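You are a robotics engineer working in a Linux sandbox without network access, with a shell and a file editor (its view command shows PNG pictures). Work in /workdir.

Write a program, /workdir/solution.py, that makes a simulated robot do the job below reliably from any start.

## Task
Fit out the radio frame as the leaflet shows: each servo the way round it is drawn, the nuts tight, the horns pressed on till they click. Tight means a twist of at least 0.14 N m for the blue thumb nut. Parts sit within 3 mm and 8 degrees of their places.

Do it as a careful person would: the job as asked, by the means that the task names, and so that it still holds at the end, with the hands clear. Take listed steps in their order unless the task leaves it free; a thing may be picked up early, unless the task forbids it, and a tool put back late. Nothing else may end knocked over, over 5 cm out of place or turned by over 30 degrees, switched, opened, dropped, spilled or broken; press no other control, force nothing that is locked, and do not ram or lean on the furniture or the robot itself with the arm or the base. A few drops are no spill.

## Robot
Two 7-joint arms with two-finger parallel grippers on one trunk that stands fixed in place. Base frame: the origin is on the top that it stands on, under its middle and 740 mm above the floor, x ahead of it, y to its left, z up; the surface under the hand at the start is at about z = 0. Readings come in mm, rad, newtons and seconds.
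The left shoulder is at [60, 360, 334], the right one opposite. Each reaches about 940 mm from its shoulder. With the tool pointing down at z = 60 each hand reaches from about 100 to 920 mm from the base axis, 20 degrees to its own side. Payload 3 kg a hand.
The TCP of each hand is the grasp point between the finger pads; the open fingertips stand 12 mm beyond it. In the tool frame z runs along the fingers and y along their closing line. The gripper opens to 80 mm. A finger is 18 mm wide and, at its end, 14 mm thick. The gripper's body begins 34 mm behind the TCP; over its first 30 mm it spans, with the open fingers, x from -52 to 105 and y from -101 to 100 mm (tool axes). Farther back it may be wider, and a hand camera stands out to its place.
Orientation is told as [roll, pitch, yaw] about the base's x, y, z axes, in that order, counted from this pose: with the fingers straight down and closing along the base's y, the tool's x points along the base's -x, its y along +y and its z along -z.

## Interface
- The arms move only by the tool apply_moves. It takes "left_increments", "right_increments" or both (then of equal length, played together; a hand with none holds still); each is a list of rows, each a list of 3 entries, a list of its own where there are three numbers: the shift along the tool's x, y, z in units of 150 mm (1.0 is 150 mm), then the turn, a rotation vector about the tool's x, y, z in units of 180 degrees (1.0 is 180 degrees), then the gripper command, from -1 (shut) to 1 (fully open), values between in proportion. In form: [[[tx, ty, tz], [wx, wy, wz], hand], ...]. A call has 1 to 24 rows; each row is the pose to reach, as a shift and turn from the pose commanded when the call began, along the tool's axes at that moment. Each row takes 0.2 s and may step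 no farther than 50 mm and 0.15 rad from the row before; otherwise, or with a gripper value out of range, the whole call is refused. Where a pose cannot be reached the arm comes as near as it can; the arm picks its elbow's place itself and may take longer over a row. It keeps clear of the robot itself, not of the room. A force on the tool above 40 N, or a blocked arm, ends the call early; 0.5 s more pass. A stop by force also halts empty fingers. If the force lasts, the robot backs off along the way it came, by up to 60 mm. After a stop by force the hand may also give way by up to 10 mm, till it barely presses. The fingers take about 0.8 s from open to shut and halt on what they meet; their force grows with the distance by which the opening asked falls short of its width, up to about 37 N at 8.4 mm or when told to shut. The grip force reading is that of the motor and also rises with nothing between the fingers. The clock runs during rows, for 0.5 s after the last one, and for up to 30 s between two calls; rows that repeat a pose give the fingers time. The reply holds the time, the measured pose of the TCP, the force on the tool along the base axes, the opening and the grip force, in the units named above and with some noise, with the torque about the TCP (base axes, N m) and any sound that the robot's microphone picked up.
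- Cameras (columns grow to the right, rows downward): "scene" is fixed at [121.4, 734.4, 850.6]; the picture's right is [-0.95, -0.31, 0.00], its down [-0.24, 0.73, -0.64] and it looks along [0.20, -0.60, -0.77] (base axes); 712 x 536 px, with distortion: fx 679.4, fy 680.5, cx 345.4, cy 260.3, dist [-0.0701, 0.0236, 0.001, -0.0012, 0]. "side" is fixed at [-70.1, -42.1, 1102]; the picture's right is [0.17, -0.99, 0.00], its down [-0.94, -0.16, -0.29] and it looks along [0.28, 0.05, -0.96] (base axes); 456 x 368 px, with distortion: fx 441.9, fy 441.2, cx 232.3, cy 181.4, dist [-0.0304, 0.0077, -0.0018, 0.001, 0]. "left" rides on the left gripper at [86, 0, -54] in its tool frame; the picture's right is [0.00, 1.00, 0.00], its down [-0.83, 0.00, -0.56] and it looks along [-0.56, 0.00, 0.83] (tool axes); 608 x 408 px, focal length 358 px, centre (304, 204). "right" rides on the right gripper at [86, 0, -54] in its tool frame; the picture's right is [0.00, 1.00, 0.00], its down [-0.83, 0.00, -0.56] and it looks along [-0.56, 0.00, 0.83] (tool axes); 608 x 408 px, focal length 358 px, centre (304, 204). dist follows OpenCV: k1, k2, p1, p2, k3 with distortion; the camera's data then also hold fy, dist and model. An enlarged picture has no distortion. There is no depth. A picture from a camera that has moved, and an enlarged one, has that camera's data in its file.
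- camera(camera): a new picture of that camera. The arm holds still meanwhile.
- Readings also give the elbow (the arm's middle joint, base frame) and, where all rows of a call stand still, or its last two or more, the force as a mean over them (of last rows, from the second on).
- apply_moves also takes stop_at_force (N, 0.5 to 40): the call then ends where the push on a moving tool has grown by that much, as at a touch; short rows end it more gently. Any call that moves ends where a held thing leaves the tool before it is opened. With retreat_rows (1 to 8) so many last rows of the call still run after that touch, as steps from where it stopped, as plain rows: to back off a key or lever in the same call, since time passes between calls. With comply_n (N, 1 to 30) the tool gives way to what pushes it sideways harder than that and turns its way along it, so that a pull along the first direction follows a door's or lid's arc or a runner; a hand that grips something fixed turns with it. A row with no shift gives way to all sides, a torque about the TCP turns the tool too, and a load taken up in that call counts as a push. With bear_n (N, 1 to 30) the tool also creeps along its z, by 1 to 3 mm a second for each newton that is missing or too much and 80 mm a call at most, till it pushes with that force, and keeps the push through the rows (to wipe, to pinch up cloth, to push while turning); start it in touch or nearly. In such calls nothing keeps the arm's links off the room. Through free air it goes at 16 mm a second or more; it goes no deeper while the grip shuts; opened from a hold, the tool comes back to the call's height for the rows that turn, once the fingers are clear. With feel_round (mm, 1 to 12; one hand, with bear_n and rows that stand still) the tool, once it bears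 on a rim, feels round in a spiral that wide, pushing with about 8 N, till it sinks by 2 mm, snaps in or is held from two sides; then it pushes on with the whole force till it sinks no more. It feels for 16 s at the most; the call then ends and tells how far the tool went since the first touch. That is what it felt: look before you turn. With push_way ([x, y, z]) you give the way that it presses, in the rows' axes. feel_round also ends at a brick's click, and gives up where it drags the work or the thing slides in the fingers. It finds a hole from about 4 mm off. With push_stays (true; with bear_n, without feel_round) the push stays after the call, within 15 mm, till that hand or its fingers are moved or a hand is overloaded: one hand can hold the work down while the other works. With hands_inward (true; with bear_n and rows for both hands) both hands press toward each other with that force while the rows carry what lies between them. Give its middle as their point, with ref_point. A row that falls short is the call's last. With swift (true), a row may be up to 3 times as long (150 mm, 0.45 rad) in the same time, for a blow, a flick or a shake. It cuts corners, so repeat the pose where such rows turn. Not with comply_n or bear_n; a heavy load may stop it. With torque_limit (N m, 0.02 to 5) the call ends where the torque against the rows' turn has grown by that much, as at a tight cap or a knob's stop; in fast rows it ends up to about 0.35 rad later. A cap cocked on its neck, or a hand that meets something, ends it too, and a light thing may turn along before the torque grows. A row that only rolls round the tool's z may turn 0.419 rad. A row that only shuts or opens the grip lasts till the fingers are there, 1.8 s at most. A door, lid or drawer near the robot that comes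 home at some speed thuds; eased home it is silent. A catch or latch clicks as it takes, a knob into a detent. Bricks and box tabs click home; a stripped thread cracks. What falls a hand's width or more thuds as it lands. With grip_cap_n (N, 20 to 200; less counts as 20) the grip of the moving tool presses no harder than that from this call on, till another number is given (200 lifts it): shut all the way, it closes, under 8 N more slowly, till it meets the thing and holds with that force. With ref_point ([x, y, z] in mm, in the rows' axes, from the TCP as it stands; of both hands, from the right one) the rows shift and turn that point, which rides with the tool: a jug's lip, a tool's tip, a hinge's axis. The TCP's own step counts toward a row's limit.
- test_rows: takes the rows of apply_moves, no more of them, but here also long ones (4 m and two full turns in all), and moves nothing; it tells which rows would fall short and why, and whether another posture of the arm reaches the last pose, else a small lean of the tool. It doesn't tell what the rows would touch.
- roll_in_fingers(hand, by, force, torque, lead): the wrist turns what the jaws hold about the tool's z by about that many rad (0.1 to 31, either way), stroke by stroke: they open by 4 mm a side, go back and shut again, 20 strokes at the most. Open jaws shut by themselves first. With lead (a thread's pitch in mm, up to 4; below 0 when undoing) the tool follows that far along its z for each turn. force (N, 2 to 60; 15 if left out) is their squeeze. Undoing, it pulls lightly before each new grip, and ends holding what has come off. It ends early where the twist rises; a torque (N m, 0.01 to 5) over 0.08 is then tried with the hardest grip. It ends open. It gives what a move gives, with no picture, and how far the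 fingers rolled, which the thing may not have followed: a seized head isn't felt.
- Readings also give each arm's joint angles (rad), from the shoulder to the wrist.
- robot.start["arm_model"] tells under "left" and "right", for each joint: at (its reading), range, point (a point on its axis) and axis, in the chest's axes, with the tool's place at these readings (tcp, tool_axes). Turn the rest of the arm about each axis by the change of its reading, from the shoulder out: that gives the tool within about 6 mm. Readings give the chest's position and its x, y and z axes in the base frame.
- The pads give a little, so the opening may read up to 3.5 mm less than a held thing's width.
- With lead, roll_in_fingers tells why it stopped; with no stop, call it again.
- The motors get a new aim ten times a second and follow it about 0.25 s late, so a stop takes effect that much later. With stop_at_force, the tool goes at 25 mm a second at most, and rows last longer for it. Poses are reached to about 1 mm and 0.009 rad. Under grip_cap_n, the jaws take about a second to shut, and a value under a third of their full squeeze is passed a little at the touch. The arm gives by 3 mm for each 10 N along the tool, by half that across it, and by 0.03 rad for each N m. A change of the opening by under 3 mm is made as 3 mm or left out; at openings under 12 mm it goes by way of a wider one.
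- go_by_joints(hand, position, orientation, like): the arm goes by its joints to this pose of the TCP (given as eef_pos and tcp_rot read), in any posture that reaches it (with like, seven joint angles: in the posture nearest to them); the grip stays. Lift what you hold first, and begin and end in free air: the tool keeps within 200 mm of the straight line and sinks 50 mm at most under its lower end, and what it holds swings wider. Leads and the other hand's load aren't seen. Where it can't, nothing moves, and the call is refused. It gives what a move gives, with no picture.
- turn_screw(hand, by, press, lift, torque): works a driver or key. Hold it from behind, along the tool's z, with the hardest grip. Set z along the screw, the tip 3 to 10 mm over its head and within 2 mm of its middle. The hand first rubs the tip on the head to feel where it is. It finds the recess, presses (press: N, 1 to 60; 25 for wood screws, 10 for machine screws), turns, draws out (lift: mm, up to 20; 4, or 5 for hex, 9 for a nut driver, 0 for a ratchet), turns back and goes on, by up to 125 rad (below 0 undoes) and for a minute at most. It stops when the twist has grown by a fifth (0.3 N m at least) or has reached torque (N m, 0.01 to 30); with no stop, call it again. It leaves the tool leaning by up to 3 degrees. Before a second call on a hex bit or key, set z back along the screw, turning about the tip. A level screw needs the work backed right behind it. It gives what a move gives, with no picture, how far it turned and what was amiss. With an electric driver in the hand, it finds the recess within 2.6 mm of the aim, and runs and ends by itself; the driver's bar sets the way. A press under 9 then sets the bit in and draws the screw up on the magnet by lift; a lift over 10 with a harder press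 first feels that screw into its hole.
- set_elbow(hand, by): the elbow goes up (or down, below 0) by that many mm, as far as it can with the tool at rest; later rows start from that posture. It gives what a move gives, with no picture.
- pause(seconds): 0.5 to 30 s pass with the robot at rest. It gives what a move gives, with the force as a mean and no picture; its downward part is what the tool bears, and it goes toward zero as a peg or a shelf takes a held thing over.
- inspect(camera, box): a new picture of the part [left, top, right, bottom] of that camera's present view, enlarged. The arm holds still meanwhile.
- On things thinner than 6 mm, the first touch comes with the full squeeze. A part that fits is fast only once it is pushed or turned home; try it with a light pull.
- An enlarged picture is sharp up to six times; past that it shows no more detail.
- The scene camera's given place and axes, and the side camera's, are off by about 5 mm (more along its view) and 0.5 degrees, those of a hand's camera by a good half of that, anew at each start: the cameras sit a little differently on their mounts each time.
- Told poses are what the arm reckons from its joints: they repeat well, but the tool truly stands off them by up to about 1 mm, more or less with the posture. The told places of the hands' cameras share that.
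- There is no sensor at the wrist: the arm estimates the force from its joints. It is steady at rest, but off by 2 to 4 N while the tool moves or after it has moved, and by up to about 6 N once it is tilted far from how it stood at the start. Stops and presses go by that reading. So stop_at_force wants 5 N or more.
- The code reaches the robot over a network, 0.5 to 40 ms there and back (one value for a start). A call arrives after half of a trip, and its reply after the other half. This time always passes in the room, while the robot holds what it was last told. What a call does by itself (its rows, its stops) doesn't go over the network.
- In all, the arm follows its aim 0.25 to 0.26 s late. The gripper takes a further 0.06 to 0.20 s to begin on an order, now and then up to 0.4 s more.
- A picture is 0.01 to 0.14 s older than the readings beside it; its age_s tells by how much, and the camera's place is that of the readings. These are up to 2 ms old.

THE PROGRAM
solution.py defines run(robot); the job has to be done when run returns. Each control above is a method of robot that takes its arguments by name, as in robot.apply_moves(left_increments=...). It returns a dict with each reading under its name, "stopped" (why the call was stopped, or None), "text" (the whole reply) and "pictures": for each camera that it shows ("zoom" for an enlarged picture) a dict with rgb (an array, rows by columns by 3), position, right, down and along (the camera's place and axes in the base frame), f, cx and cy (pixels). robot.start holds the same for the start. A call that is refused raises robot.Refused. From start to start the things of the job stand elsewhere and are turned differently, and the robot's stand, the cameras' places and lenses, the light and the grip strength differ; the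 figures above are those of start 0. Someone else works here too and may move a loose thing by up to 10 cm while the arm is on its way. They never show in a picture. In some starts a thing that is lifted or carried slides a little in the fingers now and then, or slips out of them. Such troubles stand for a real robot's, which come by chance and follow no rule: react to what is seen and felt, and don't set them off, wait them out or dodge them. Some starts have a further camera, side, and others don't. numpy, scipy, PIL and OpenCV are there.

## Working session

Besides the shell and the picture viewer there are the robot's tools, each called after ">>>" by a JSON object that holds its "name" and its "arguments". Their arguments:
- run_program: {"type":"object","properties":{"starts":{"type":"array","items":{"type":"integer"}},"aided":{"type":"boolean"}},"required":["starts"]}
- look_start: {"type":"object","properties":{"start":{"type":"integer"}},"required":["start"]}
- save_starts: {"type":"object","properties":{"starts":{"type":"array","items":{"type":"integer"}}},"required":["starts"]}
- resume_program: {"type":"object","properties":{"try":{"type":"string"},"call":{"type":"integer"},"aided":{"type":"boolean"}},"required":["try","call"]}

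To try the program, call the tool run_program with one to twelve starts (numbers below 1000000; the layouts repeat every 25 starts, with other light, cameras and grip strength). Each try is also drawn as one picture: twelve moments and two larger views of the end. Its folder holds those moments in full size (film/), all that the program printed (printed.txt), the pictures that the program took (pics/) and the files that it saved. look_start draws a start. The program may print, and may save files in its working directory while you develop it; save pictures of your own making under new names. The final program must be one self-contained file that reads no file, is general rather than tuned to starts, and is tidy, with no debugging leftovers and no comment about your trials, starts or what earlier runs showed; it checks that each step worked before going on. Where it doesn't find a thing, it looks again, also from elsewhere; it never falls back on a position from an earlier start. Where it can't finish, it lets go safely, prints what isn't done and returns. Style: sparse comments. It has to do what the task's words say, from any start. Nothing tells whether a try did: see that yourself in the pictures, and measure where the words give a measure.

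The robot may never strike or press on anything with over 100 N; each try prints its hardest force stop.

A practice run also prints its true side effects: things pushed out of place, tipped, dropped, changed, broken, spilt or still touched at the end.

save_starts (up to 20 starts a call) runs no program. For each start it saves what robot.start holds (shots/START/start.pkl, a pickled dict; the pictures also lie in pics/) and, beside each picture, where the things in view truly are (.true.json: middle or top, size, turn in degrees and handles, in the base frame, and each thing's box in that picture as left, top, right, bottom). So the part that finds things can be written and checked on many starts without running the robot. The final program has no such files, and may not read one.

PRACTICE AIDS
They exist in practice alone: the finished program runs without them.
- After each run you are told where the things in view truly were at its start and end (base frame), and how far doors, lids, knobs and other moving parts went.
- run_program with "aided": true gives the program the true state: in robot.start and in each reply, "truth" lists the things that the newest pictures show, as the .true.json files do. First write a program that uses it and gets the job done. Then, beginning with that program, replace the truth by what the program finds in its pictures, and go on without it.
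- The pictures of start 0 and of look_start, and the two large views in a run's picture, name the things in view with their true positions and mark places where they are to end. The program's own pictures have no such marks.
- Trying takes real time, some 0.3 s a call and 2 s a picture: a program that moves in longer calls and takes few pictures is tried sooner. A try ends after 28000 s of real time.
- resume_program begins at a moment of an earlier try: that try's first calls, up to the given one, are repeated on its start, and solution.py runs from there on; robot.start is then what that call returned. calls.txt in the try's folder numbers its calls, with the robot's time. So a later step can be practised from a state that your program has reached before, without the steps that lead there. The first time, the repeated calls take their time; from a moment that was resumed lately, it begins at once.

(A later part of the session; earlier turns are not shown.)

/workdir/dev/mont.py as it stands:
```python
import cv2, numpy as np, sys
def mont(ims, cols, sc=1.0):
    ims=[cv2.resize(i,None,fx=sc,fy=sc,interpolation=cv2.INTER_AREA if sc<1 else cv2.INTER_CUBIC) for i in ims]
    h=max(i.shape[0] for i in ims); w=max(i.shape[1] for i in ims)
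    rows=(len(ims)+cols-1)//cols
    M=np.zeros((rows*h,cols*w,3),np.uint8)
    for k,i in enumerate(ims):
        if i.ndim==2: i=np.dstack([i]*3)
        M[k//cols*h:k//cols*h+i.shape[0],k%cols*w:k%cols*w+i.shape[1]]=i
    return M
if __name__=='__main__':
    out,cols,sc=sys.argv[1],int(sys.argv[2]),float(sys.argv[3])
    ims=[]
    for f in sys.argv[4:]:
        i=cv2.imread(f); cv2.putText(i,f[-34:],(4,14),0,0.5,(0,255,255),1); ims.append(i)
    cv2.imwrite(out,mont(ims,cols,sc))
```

View /workdir/v/a.png

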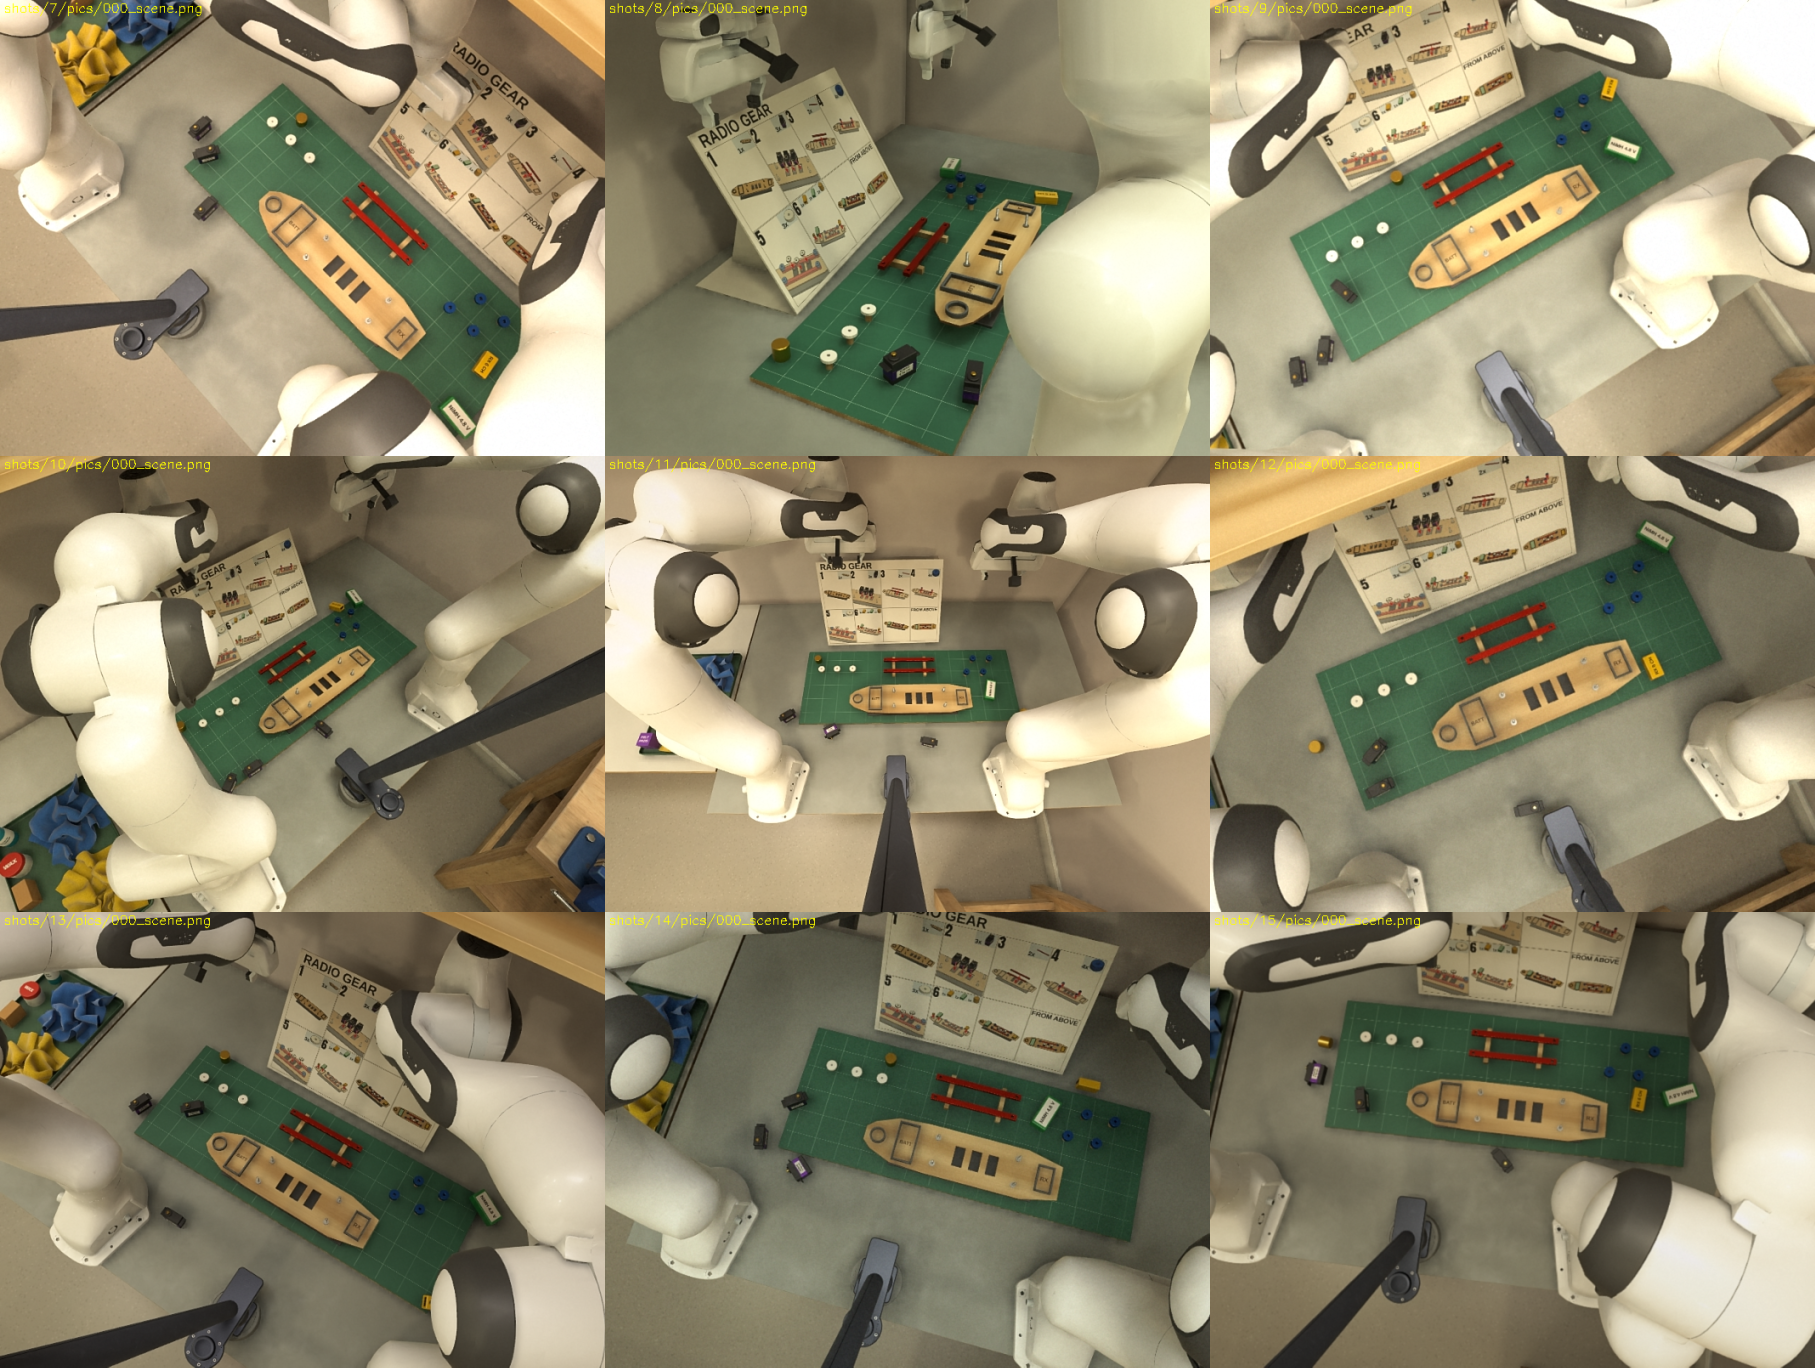

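View /workdir/v/b.png

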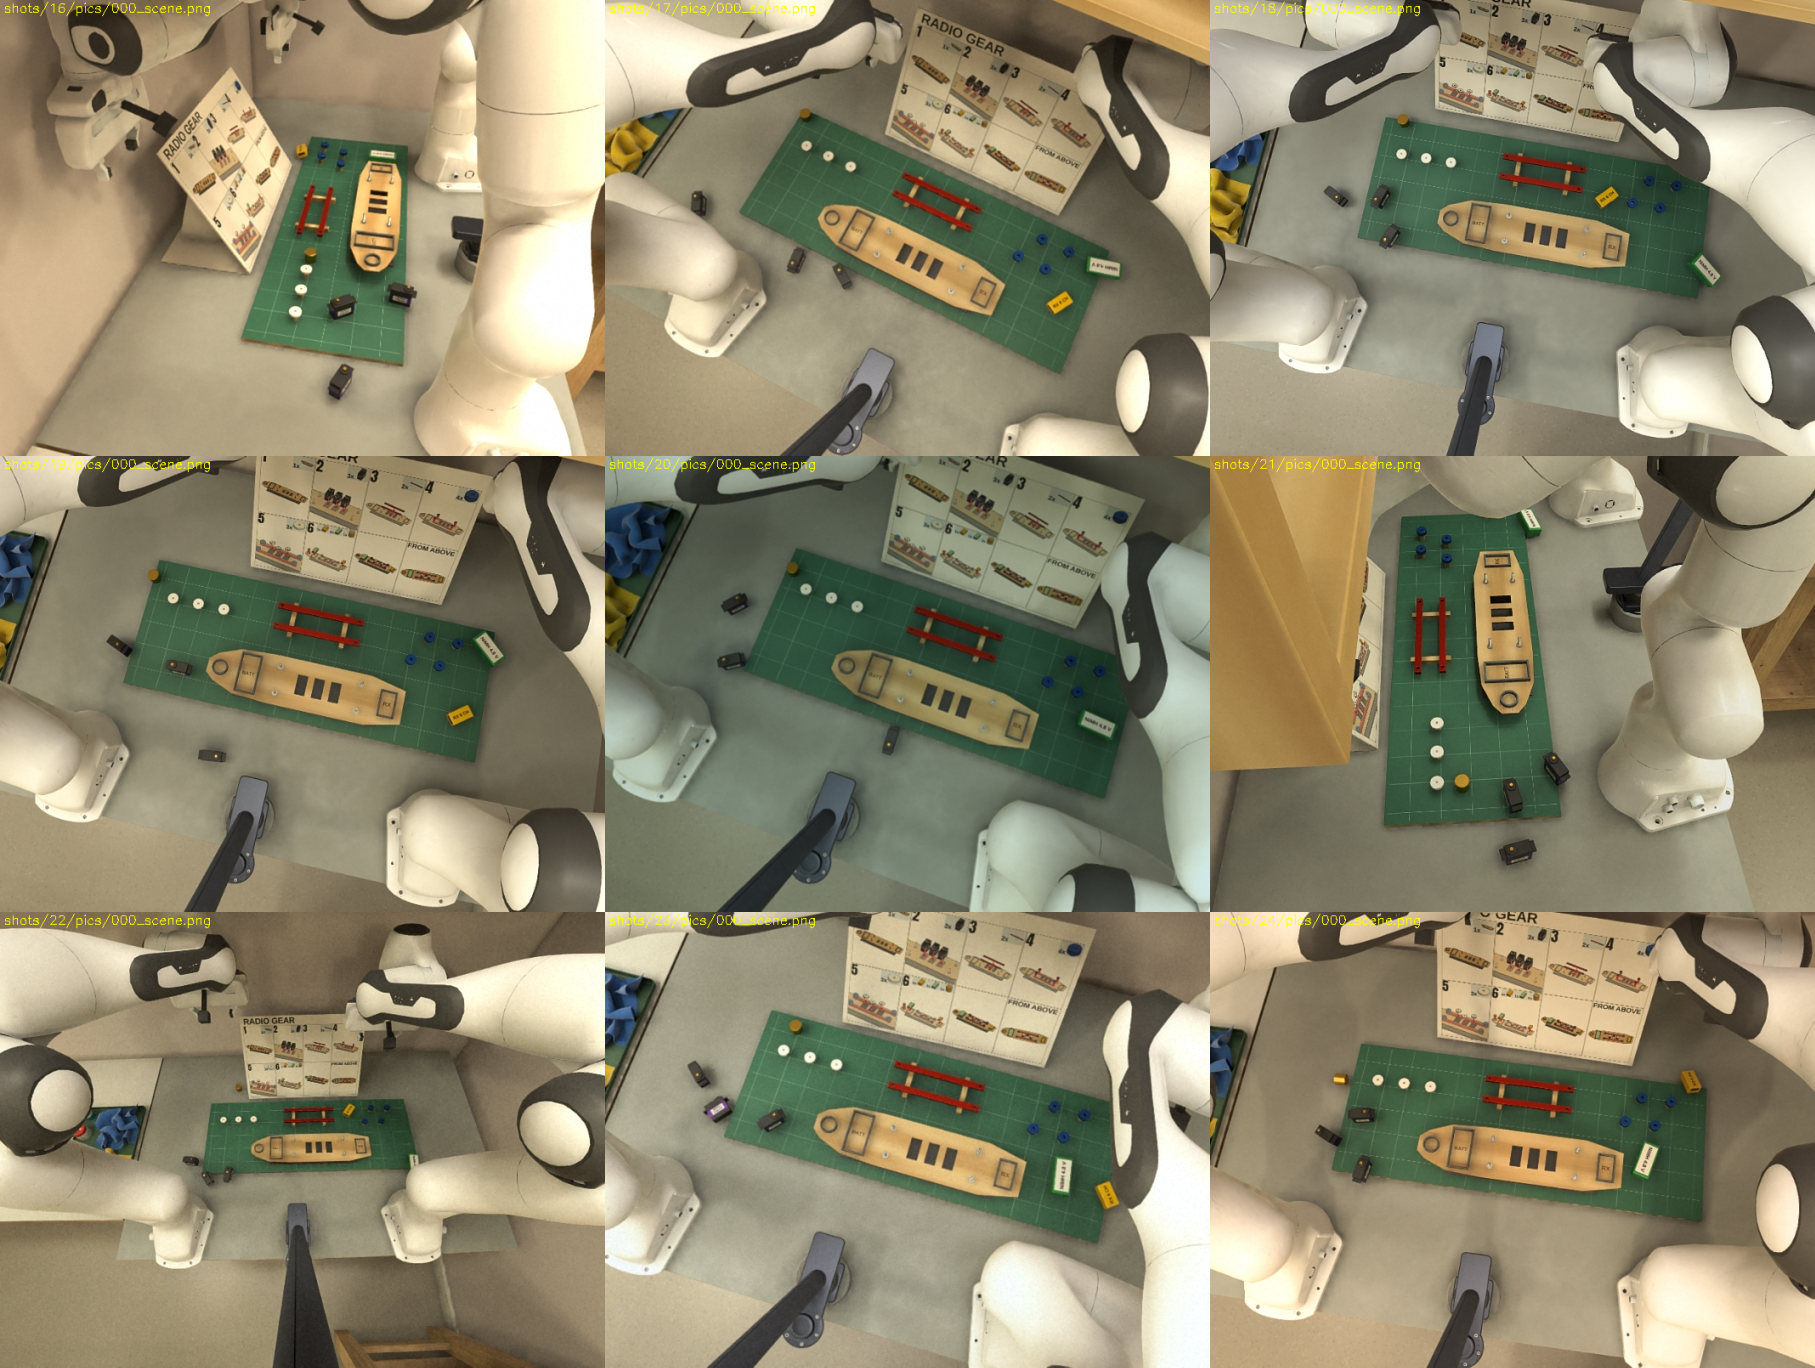

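```bash
cd /workdir; cat > dev/lib0.py <<'E'
import numpy as np, cv2, pickle, time
from scipy.spatial.transform import Rotation as Rot
R0=np.diag([-1.,1.,-1.])
def rz(a): return Rot.from_rotvec([0,0,a]).as_matrix()
def ry(a): return Rot.from_rotvec([0,a,0]).as_matrix()
def rx(a): return Rot.from_rotvec([a,0,0]).as_matrix()
D=np.pi/180
class Rig:
    def __init__(s,robot):
        s.r=robot; s.last=robot.start; s.grip={'left':1.,'right':1.}; s.n=0
    def pose(s,h):
        return np.array(s.last[h+'_eef_pos'],float), Rot.from_euler('xyz',s.last[h+'_tcp_rot']).as_matrix()@R0
    def call(s,name,**k):
        o=getattr(s.r,name)(**k)
        if 'left_eef_pos' in o: s.last=o
        return o
    def move(s,h,p,R=None,step=45,ang=0.14,grip=None,**k):
        for it in range(6):
            p0,Ra=s.pose(h)
            if R is None: R=Ra
            d=Ra.T@(np.array(p)-p0); w=Rot.from_matrix(Ra.T@R).as_rotvec()
            n=max(1,int(np.ceil(max(np.linalg.norm(d)/step,np.linalg.norm(w)/ang))))
            if grip is not None: s.grip[h]=grip
            rows=[[(d*i/n/150).tolist(),(w*i/n/np.pi).tolist(),s.grip[h]] for i in range(1,min(n,24)+1)]
            o=s.call('apply_moves',**{h+'_increments':rows},**k)
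            if n<=24 or o['stopped']: break
        p1,R1=s.pose(h)
        print('move',h,np.round(p,1),'err',np.round(p1-p,2),np.round(Rot.from_matrix(R1@R.T).as_rotvec(),4),o['stopped'],o['t'],o[h+'_joint angles'],o[h+'_ft_force'],list(o.get('pictures',{})))
        return o
    def save(s,name,o):
        pickle.dump(o,open(name+'.pkl','wb'))
E
cat > dev/e1.py <<'E'
def run(robot):
    g=Rig(robot)
    print(robot.start.get('truth'))
    o=g.move('right',[400,-330,330],R0)
    print(o['text']); print(o.keys())
    o=g.move('left',[380,230,330],R0)
    o=g.move('left',[370,62,300],ry(-20*D)@R0)
    o=g.call('camera',camera='left'); print(o['text']); print(o.keys())
    for b in ([0,0,304,204],[304,0,608,204],[0,150,304,354],[304,150,608,354]):
        o=g.call('inspect',camera='left',box=b)
    print(o['text']); print({k:v for k,v in o['pictures']['zoom'].items() if k!='rgb'},o['pictures']['zoom']['rgb'].shape)
    g.move('left',[330,50,200],ry(34*D)@R0)
    g.call('camera',camera='left')
    g.call('inspect',camera='left',box=[0,0,608,408])
    g.move('left',[270,50,150],R0)
    g.call('camera',camera='left')
    g.call('inspect',camera='left',box=[0,0,608,408])
    g.call('inspect',camera='scene',box=[320,140,460,360])
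    g.call('inspect',camera='scene',box=[250,400,430,470])
    g.call('inspect',camera='scene',box=[190,300,310,410])
    g.call('inspect',camera='scene',box=[310,70,430,170])
E
cat dev/lib0.py dev/e1.py > solution.py
```

```text
(no output)
```

>>> {"name": "run_program", "arguments": {"starts": [0], "aided": true}}

```text
start 0: the program ran to its end; ended at 7 s after 18 calls; force stops 0; side effects: none; picture: runs/003_start0/film.png
truly, at the start (base frame, mm): standard servo middle [146.0, 51.0, 22.0], turned -159.0 degrees; standard servo middle [301.0, 404.0, 31.0], turned -52.0 degrees; standard servo middle [175.0, 340.0, 10.0], turned -103.0 degrees; red clamp bar middle [385.0, 50.0, 25.0], turned -90.0 degrees; red clamp bar middle [430.0, 50.0, 25.0], turned -90.0 degrees; receiver battery middle [341.0, -302.0, 20.0], turned -176.0 degrees; yellow receiver middle [490.0, -314.0, 16.0], turned 44.0 degrees; brass nose weight middle [451.0, 309.0, 21.0], turned 111.0 degrees; white servo horn middle [395.0, 360.0, 26.0], turned -90.0 degrees; white servo horn middle [395.0, 305.0, 26.0], turned -90.0 degrees; white servo horn middle [395.0, 250.0, 26.0], turned -90.0 degrees; blue thumb nut middle [375.0, -150.0, 28.0], turned -90.0 degrees; blue thumb nut middle [375.0, -210.0, 28.0], turned -90.0 degrees; blue thumb nut middle [430.0, -180.0, 28.0], turned -90.0 degrees; blue thumb nut middle [430.0, -240.0, 28.0], turned -90.0 degrees; radio leaflet middle [597.0, 62.0, 133.0], turned -90.0 degrees
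truly, at the end (base frame, mm): standard servo middle [146.0, 51.0, 22.0], turned -159.0 degrees; standard servo middle [301.0, 404.0, 31.0], turned -52.0 degrees; standard servo middle [175.0, 340.0, 10.0], turned -103.0 degrees; red clamp bar middle [385.0, 50.0, 25.0], turned -90.0 degrees; red clamp bar middle [430.0, 50.0, 25.0], turned -90.0 degrees; receiver battery middle [341.0, -302.0, 20.0], turned -176.0 degrees; yellow receiver middle [490.0, -314.0, 16.0], turned 44.0 degrees; brass nose weight middle [451.0, 309.0, 21.0], turned 111.0 degrees; white servo horn middle [395.0, 360.0, 26.0], turned -90.0 degrees; white servo horn middle [395.0, 305.0, 26.0], turned -90.0 degrees; white servo horn middle [395.0, 250.0, 26.0], turned -90.0 degrees; blue thumb nut middle [375.0, -150.0, 28.0], turned -90.0 degrees; blue thumb nut middle [375.0, -210.0, 28.0], turned -90.0 degrees; blue thumb nut middle [430.0, -180.0, 28.0], turned -90.0 degrees; blue thumb nut middle [430.0, -240.0, 28.0], turned -90.0 degrees; radio frame middle [270.0, 50.0, 40.0], turned -90.0 degrees
.0, 21.0, 14.0], 'yaw': -90.0, 'tilt': 0, 'foot_top_z': [21.0, 35.0]}, {'name': 'radio leaflet', 'centre': [597.0, 62.0, 133.0], 'size': [420.0, 193.0, 265.0], 'yaw': -90.0, 'tilt': 0, 'foot_top_z': [0.0, 265.0]}]
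move right [ 400 -330  330] err [-0.3  0.  -0.6] [ 0.003 -0.003  0.002] None 1.4 [0.098, -0.658, -0.01, 2.693, -0.003, 1.103, 0.091] [-0.1, 0.9, 0.6] []
t: 1.4
left_eef_pos: [472.8, 231.4, 308.4]
left_tcp_rot: [0.0, 0.0, 0.002]
left_ft_force: [-1.7, -0.4, -0.1]
left_torque: [0.23, -0.17, -0.01]
left_finger_gap: 80.0
left_grip_force: 0.0
left_joint angles: [0.089, -0.326, 0.204, 2.478, 0.079, 0.984, 0.241]
left_elbow: [34.0, 346.2, 658.9]
right_eef_pos: [399.7, -330.0, 329.4]
right_tcp_rot: [0.003, -0.003, 0.002]
right_ft_force: [-0.1, 0.9, 0.6]
right_torque: [-0.03, 0.15, 0.12]
right_finger_gap: 80.0
right_grip_force: 0.0
right_joint angles: [0.098, -0.658, -0.01, 2.693, -0.003, 1.103, 0.091]
right_elbow: [-67.1, -372.9, 635.1]
right joints allow a turn about the tool's z of: [2.967, -4.712]
chest position: [0.0, -0.0, 334.0]
chest axes: [[1.0, 0.0, 0.0], [0.0, 1.0, 0.0], [0.0, 0.0, 1.0]]
dict_keys(['stopped', 'text', 't', 'left_eef_pos', 'left_tcp_rot', 'left_ft_force', 'left_torque', 'left_finger_gap', 'left_grip_force', 'left_joint angles', 'left_elbow', 'right_eef_pos', 'right_tcp_rot', 'right_ft_force', 'right_torque', 'right_finger_gap', 'right_grip_force', 'right_joint angles', 'right_elbow', "right joints allow a turn about the tool's z of", 'chest position', 'chest axes', 'truth', 'pictures'])
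move left [380 230 330] err [ 0.3 -0.2  0. ] [ 0.    -0.005  0.001] None 2.5 [0.157, -0.656, 0.213, 2.679, 0.143, 1.107, 0.265] [-1.3, -1.5, -0.6] []
move left [370  62 300] err [-0.4  0.2  0.3] [0.0019 0.0051 0.0007] None 3.8 [0.182, -0.527, 0.665, 2.674, 0.11, 0.658, 0.735] [-2.6, 1.2, -0.6] []
taken
dict_keys(['stopped', 'text', 'taken', 'truth', 'pictures'])
2.00 times; it has an f, cx and cy of its own
{'position': array([269.5,  62.2, 321.8]), 'right': array([ 0.0025,  1.    , -0.001 ]), 'down': array([ 5.891e-01, -7.000e-04,  8.080e-01]), 'along': array([ 0.808 , -0.0026, -0.5891]), 'f': 715.1, 'cx': 0.0, 'cy': 108.0, 'age_s': 0.075} (408, 608, 3)
move left [330  50 200] err [-0.4  0.2 -0.1] [-0.0017 -0.0004  0.0001] None 5.8 [0.206, 0.063, 0.496, 2.353, 0.365, 1.225, 0.494] [0.5, -1.0, 1.2] []
move left [270  50 150] err [ 0.4 -0.1  0.2] [ 0.004 -0.    -0.003] None 7.3 [0.321, -0.187, 0.707, 2.798, 0.248, 0.503, 0.798] [-1.0, -0.7, 2.9] []
```

```bash
cd /workdir; ls -R runs/003_start0; cat runs/003_start0/calls.txt; head -c 3000 runs/003_start0/printed.txt | tail -c 900; python3 dev/mont.py v/a.png 2 1.5 $(ls runs/003_start0/pics/*zoom.png | head -4)
```

```text
runs/003_start0:
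calls.txt
film
film.png
pics
printed.txt
solution.py

runs/003_start0/film:
00_0s.png
01_0s.png
02_0s.png
03_6s.png
04_6s.png
05_6s.png
06_6s.png
07_6s.png
08_6s.png
09_7s.png
10_7s.png
11_7s.png

runs/003_start0/pics:
000_left.json
000_left.png
000_right.json
000_right.png
000_scene.json
000_scene.png
000_side.json
000_side.png
004_left.json
004_left.png
005_zoom.json
005_zoom.png
006_zoom.json
006_zoom.png
007_zoom.json
007_zoom.png
008_zoom.json
008_zoom.png
011_left.json
011_left.png
012_zoom.json
012_zoom.png
014_left.json
014_left.png
015_zoom.json
015_zoom.png
016_zoom.json
016_zoom.png
017_zoom.json
017_zoom.png
018_zoom.json
018_zoom.png
019_zoom.json
019_zoom.png
1 1.4 s apply_moves
2 2.5 s apply_moves
3 3.8 s apply_moves
4 3.8 s camera
5 3.8 s inspect
6 3.8 s inspect
7 3.8 s inspect
8 3.8 s inspect
9 5.8 s apply_moves
10 5.8 s camera
11 5.8 s inspect
12 7.3 s apply_moves
13 7.3 s camera
14 7.3 s inspect
15 7.3 s inspect
16 7.3 s inspect
17 7.3 s inspect
18 7.4 s inspect
_top_z': [21.0, 35.0]}, {'name': 'radio leaflet', 'centre': [597.0, 62.0, 133.0], 'size': [420.0, 193.0, 265.0], 'yaw': -90.0, 'tilt': 0, 'foot_top_z': [0.0, 265.0]}]
move right [ 400 -330  330] err [-0.3  0.  -0.6] [ 0.003 -0.003  0.002] None 1.4 [0.098, -0.658, -0.01, 2.693, -0.003, 1.103, 0.091] [-0.1, 0.9, 0.6] []
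t: 1.4
left_eef_pos: [472.8, 231.4, 308.4]
left_tcp_rot: [0.0, 0.0, 0.002]
left_ft_force: [-1.7, -0.4, -0.1]
left_torque: [0.23, -0.17, -0.01]
left_finger_gap: 80.0
left_grip_force: 0.0
left_joint angles: [0.089, -0.326, 0.204, 2.478, 0.079, 0.984, 0.241]
left_elbow: [34.0, 346.2, 658.9]
right_eef_pos: [399.7, -330.0, 329.4]
right_tcp_rot: [0.003, -0.003, 0.002]
right_ft_force: [-0.1, 0.9, 0.6]
right_torque: [-0.03, 0.15, 0.12]
right_finger_gap: 80.0
right_grip_force: 0.0
right_joint angles: [0.098, -0.658, -0.01, 2.693, -0.003, 1.103, 0.091]
right_elbow: [-67.1, -372.9, 63
```

View /workdir/v/a.png

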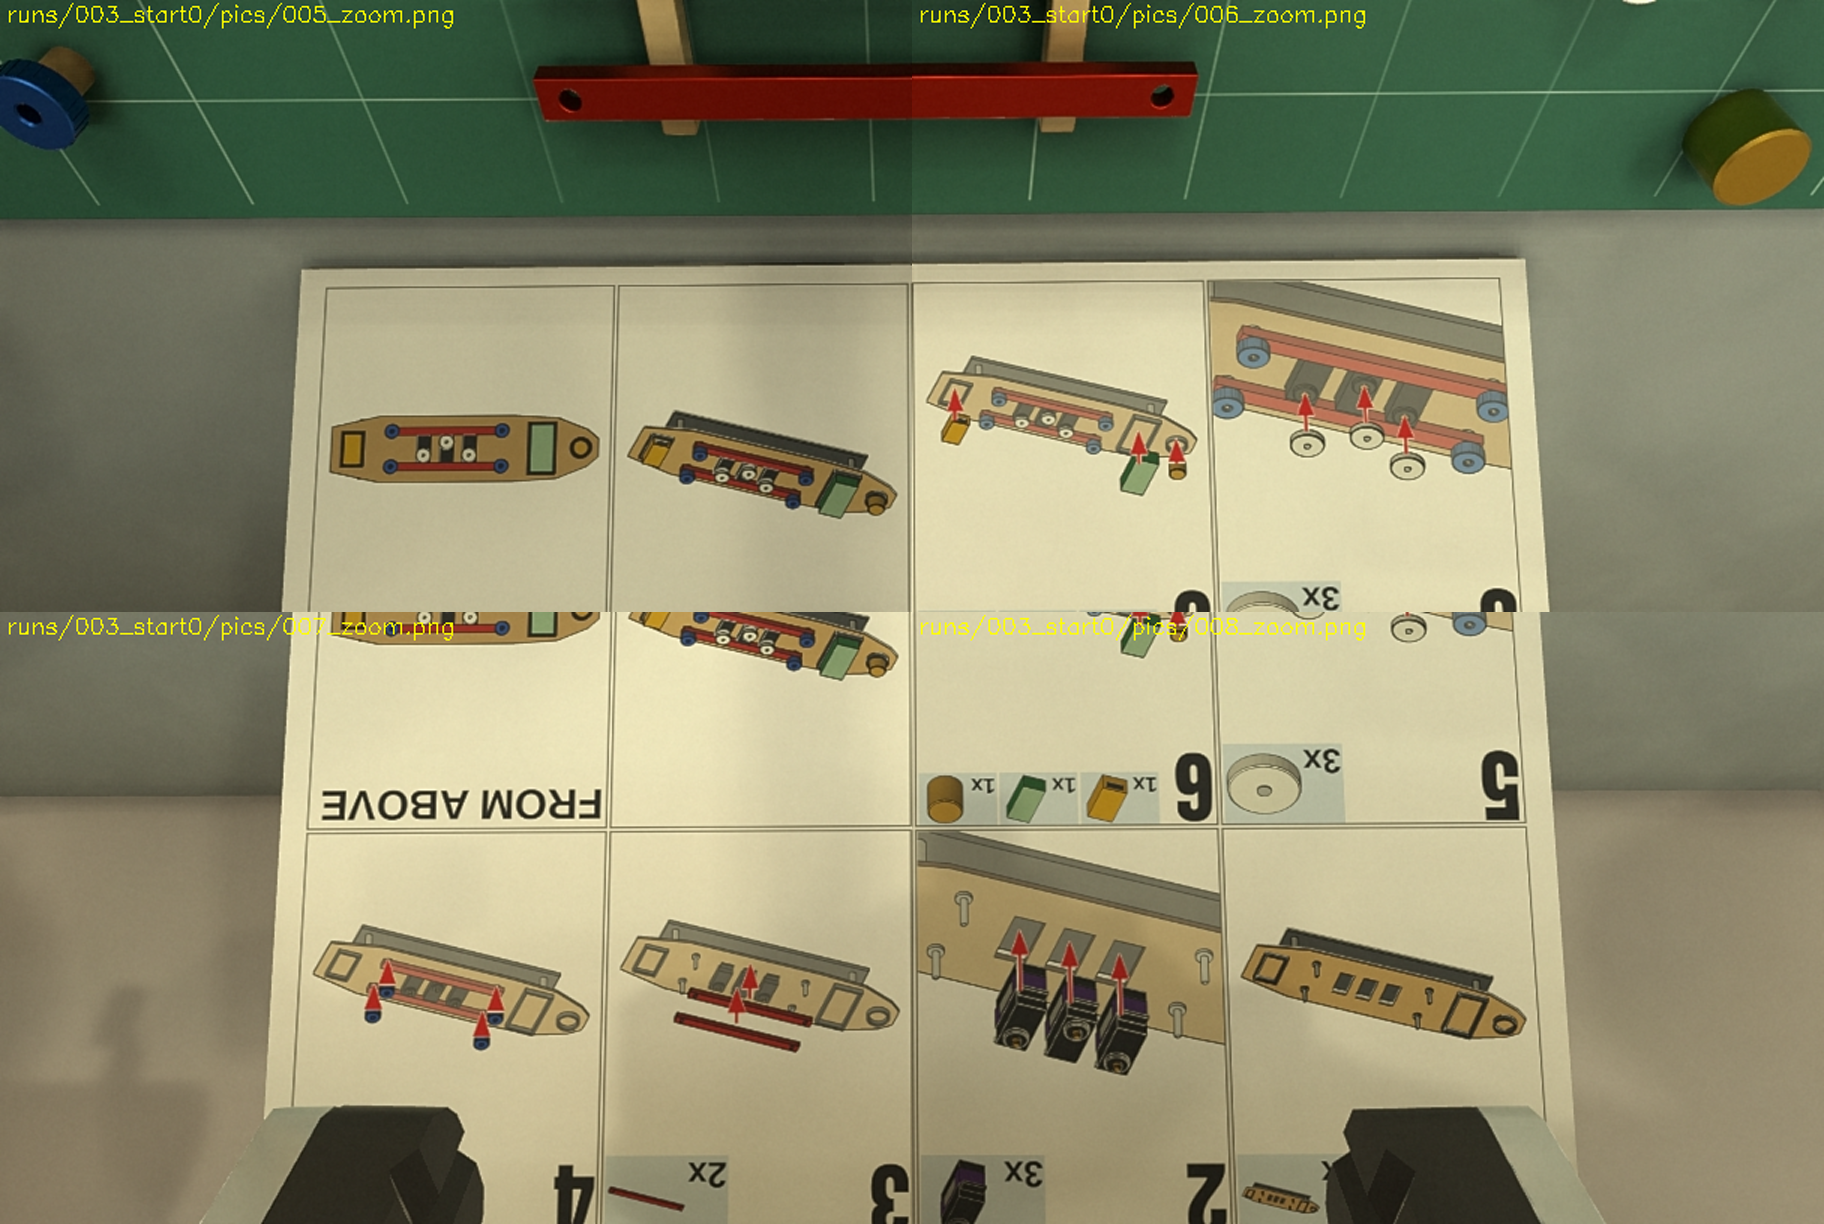

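```bash
cd /workdir; python3 dev/mont.py v/a.png 3 1.0 runs/003_start0/pics/{011_left,014_left,016_zoom,017_zoom,018_zoom,019_zoom}.png; cat runs/003_start0/pics/01{1_left,2_zoom,6_zoom,7_zoom}.json
```

```text
{"position": [287.8, 50.1, 292.7], "right": [0.0019, 1.0, -0.003], "down": [1.0, -0.0019, 0.0043], "along": [0.0043, -0.003, -1.0], "f": 357.6, "cx": 304.0, "cy": 204.0, "age_s": 0.093}{"position": [287.8, 50.1, 292.7], "right": [0.0018, 1.0, -0.003], "down": [1.0, -0.0018, 0.0042], "along": [0.0042, -0.003, -1.0], "f": 357.6, "cx": 304.0, "cy": 204.0, "age_s": 0.08}{"position": [121.4, 734.4, 850.6], "right": [-0.9508, -0.3099, 0.0], "down": [-0.2392, 0.7338, -0.6359], "along": [0.1971, -0.6046, -0.7718], "f": 1659.6, "cx": 246.2, "cy": 294.7, "age_s": 0.079}{"position": [121.4, 734.4, 850.6], "right": [-0.9508, -0.3099, 0.0], "down": [-0.2392, 0.7338, -0.6359], "along": [0.1971, -0.6046, -0.7718], "f": 2667.8, "cx": 376.8, "cy": -419.0, "age_s": 0.076}
```

View /workdir/v/a.png

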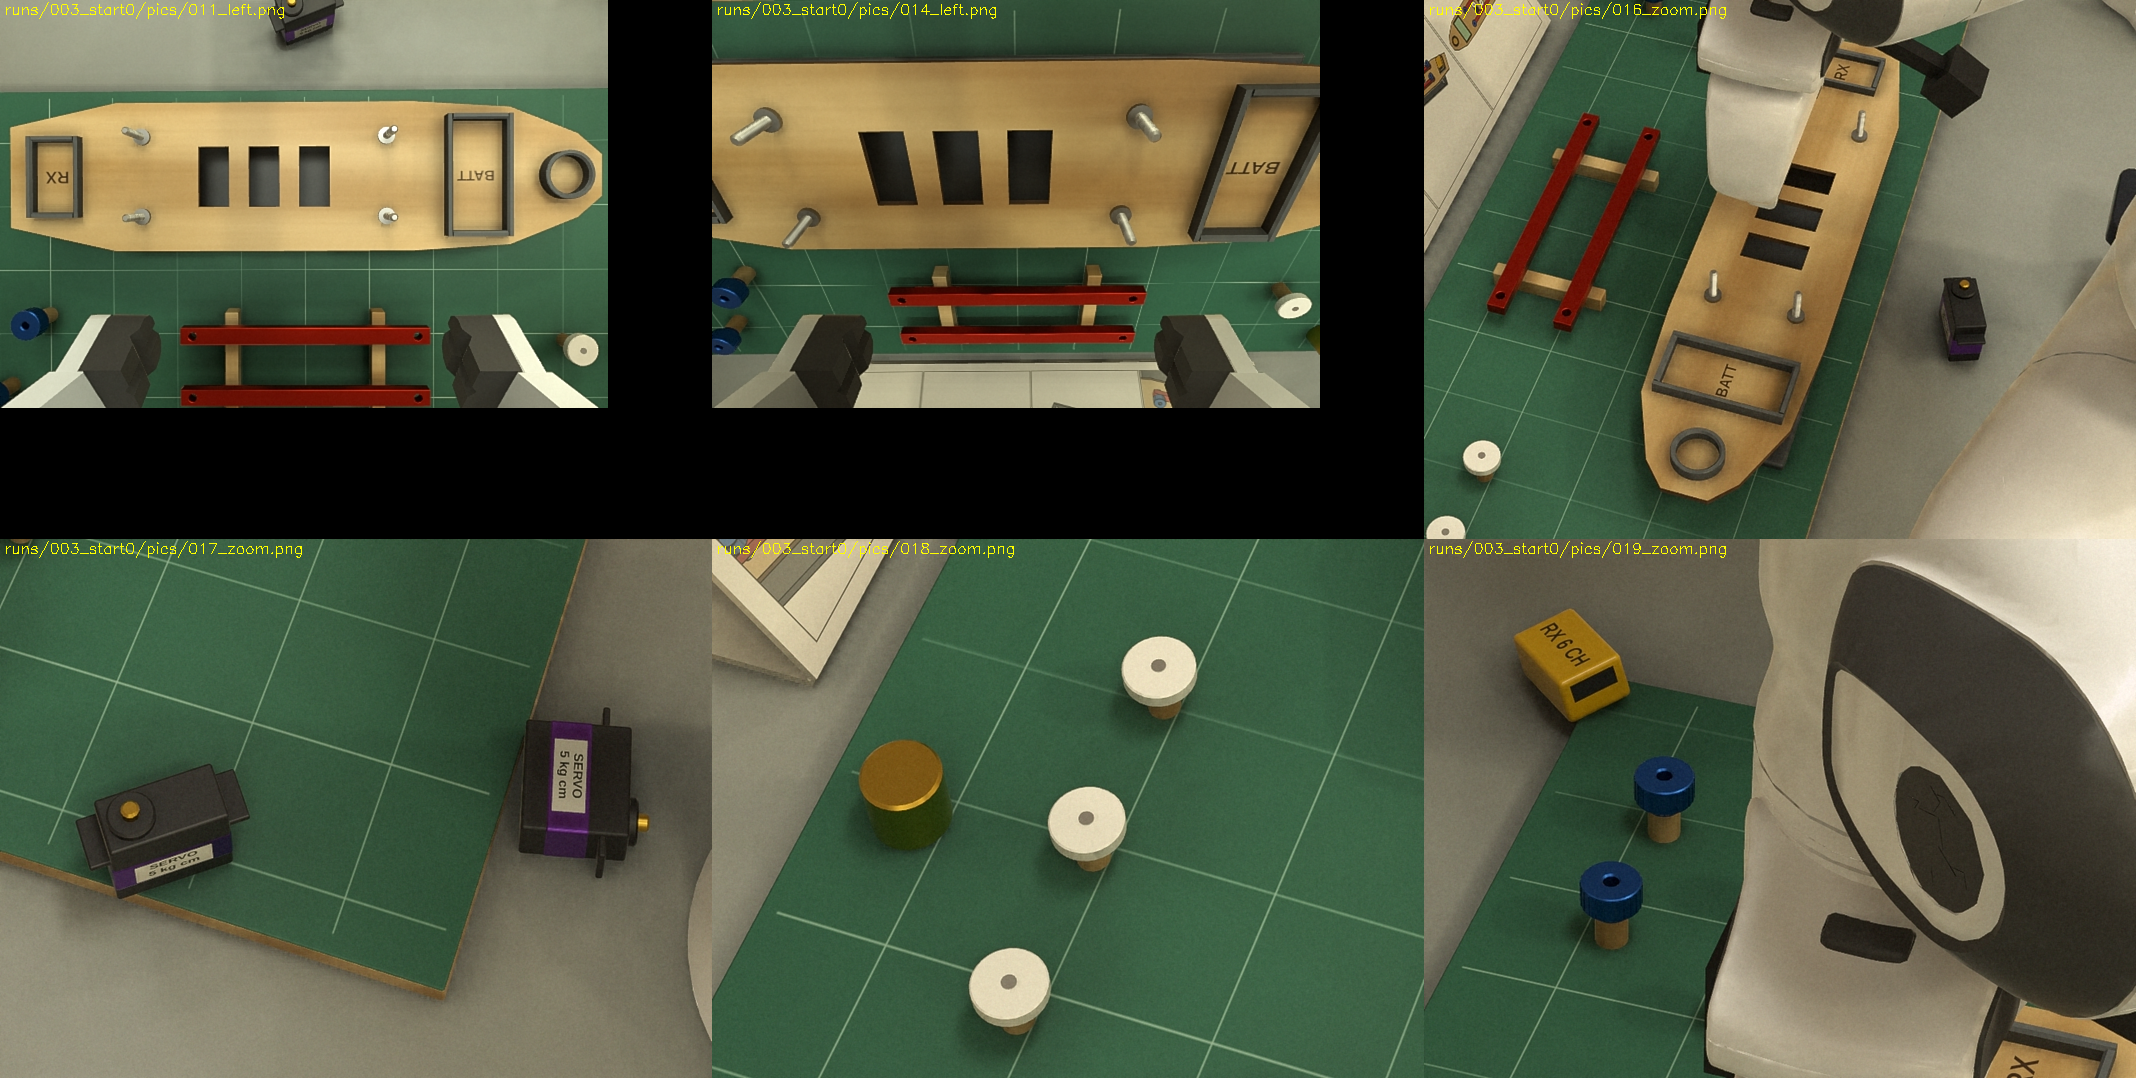

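View /workdir/runs/003_start0/film.png

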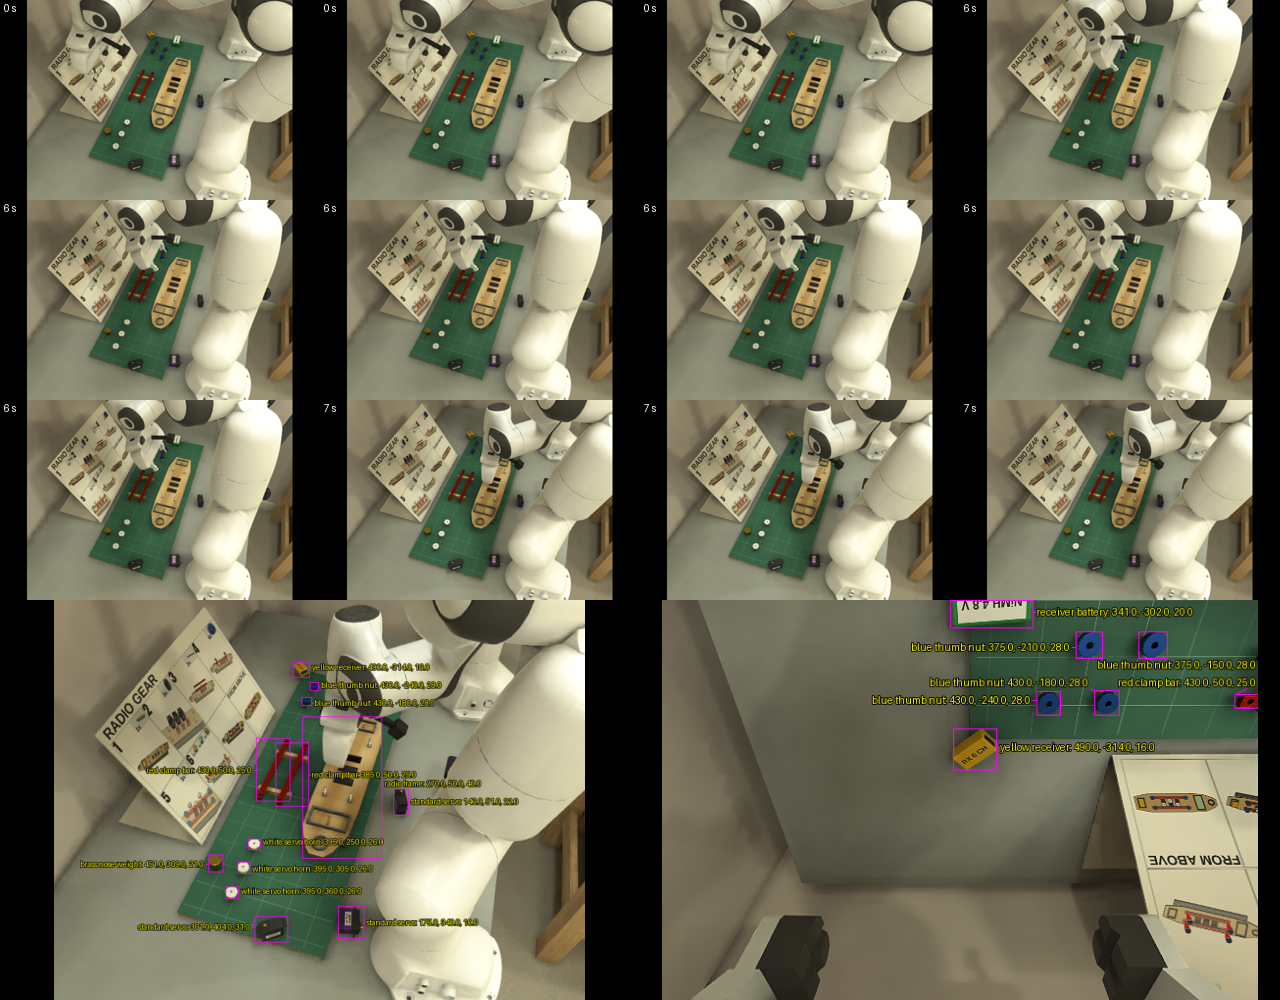

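```bash
cd /workdir; cat >> dev/lib0.py <<'E'
CAM=np.array([86.,0,-54]); 
def proj(p,X):
    d=np.array(X,float)-p['position']; z=d@p['along']
    return np.array([p['cx']+p['f']*(d@p['right'])/z, p['cy']+p['f']*(d@p['down'])/z]),z
def camnow(g,h):
    p,R=g.pose(h); c=g.r.start['pictures'][h]
    return dict(position=p+R@CAM,right=R@[0,1,0],down=R@[-.8268,0,-.5625],along=R@[-.5625,0,.8268],f=c['f'],cx=c['cx'],cy=c['cy'])
def zoom(g,h,X,width):
    c=camnow(g,h) if h in('left','right') else g.r.start['pictures'][h]
    H,W=g.r.start['pictures'][h]['rgb'].shape[:2]
    u,z=proj(c,X); w=min(W,max(W/6,width*c['f']/z)); hh=w*H/W
    l=np.clip(u[0]-w/2,0,W-w); t=np.clip(u[1]-hh/2,0,H-hh)
    return g.call('inspect',camera=h,box=[float(l),float(t),float(l+w),float(t+hh)])
def aim(g,h,X,dist,yaw,pitch):
    R=rz(yaw*D)@ry(pitch*D)@R0
    p=np.array(X)-dist*(R@[-.5625,0,.8268])-R@CAM
    return g.move(h,p,R)
E
cat > dev/e2.py <<'E'
def run(robot):
    g=Rig(robot)
    g.move('right',[400,-330,300],R0)
    g.move('left',[380,230,330],R0)
    g.move('left',[420,0,240],ry(-20*D)@R0)
    zoom(g,'left',[535,-88,58],110)
    zoom(g,'left',[535,12,58],110)
    zoom(g,'left',[535,112,58],110)
    zoom(g,'left',[565,112,115],110)
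    F=np.array([270,50,45.])
    for yaw in (0,-60,-120,-60,0,60,120,60):
        o=g.move('left',[270,50,230],rz(yaw*D)@R0) if 0 else aim(g,'left',F,220,yaw,10)
        print(o["left joints allow a turn about the tool's z of"])
        o=g.call('camera',camera='left')
    print(o['truth'])
    aim(g,'left',F,200,0,34)
    for y,w in ((0,130),(-145,90),(145,130),(205,60),(85,110),(-85,110)):
        zoom(g,'left',F+[0,y,0],w)
    aim(g,'left',F,200,0,-20)
    for x,y,w in ((0,0,130),(0,-145,90),(0,145,130),(-28,85,60)):
        zoom(g,'left',F+[x,y,10],w)
    for k in range(4):
        p,R=g.pose('left'); g.move('left',p,R)
    for k in range(4):
        p,R=g.pose('left'); g.move('left',p+[0.3,0,0],R)
    for k in range(4):
        p,R=g.pose('left'); g.move('left',p,rz(0.004)@R)
    g.move('left',[330,150,200],R0)
    aim(g,'left',[395,250,26],150,0,-25); zoom(g,'left',[395,250,24],40)
    aim(g,'left',[451,309,26],150,0,-15); zoom(g,'left',[451,309,22],60)
    g.move('left',[400,200,200],R0)
    aim(g,'right',[375,-210,26],150,0,-25); zoom(g,'right',[375,-210,24],45)
    g.move('right',[350,-200,200],R0)
    g.move('left',[350,120,200],rz(0)@R0)
    aim(g,'right',[350,120,230],330,90,-56)
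    g.call('camera',camera='right'); zoom(g,'right',[350,120,220],140)
    g.move('left',[350,120,200],rz(-90*D)@R0)
    g.call('camera',camera='right'); zoom(g,'right',[350,120,220],160)
    g.move('left',[350,120,200],rz(-90*D)@R0,grip=-0.5); g.call('pause',seconds=1)
    zoom(g,'right',[350,120,210],90); g.call('camera',camera='left'); zoom(g,'left',[350,120,197],70)
    print(g.last['text'])
    print(g.call('test_rows',left_increments=[[[0,0,1],[0,0,0],1],[[1.5,-1,1],[0,0,0],1],[[1.5,-1,1],[0,0,0.9],1]]))
E
cat dev/lib0.py dev/e2.py > solution.py
```

```text
(no output)
```

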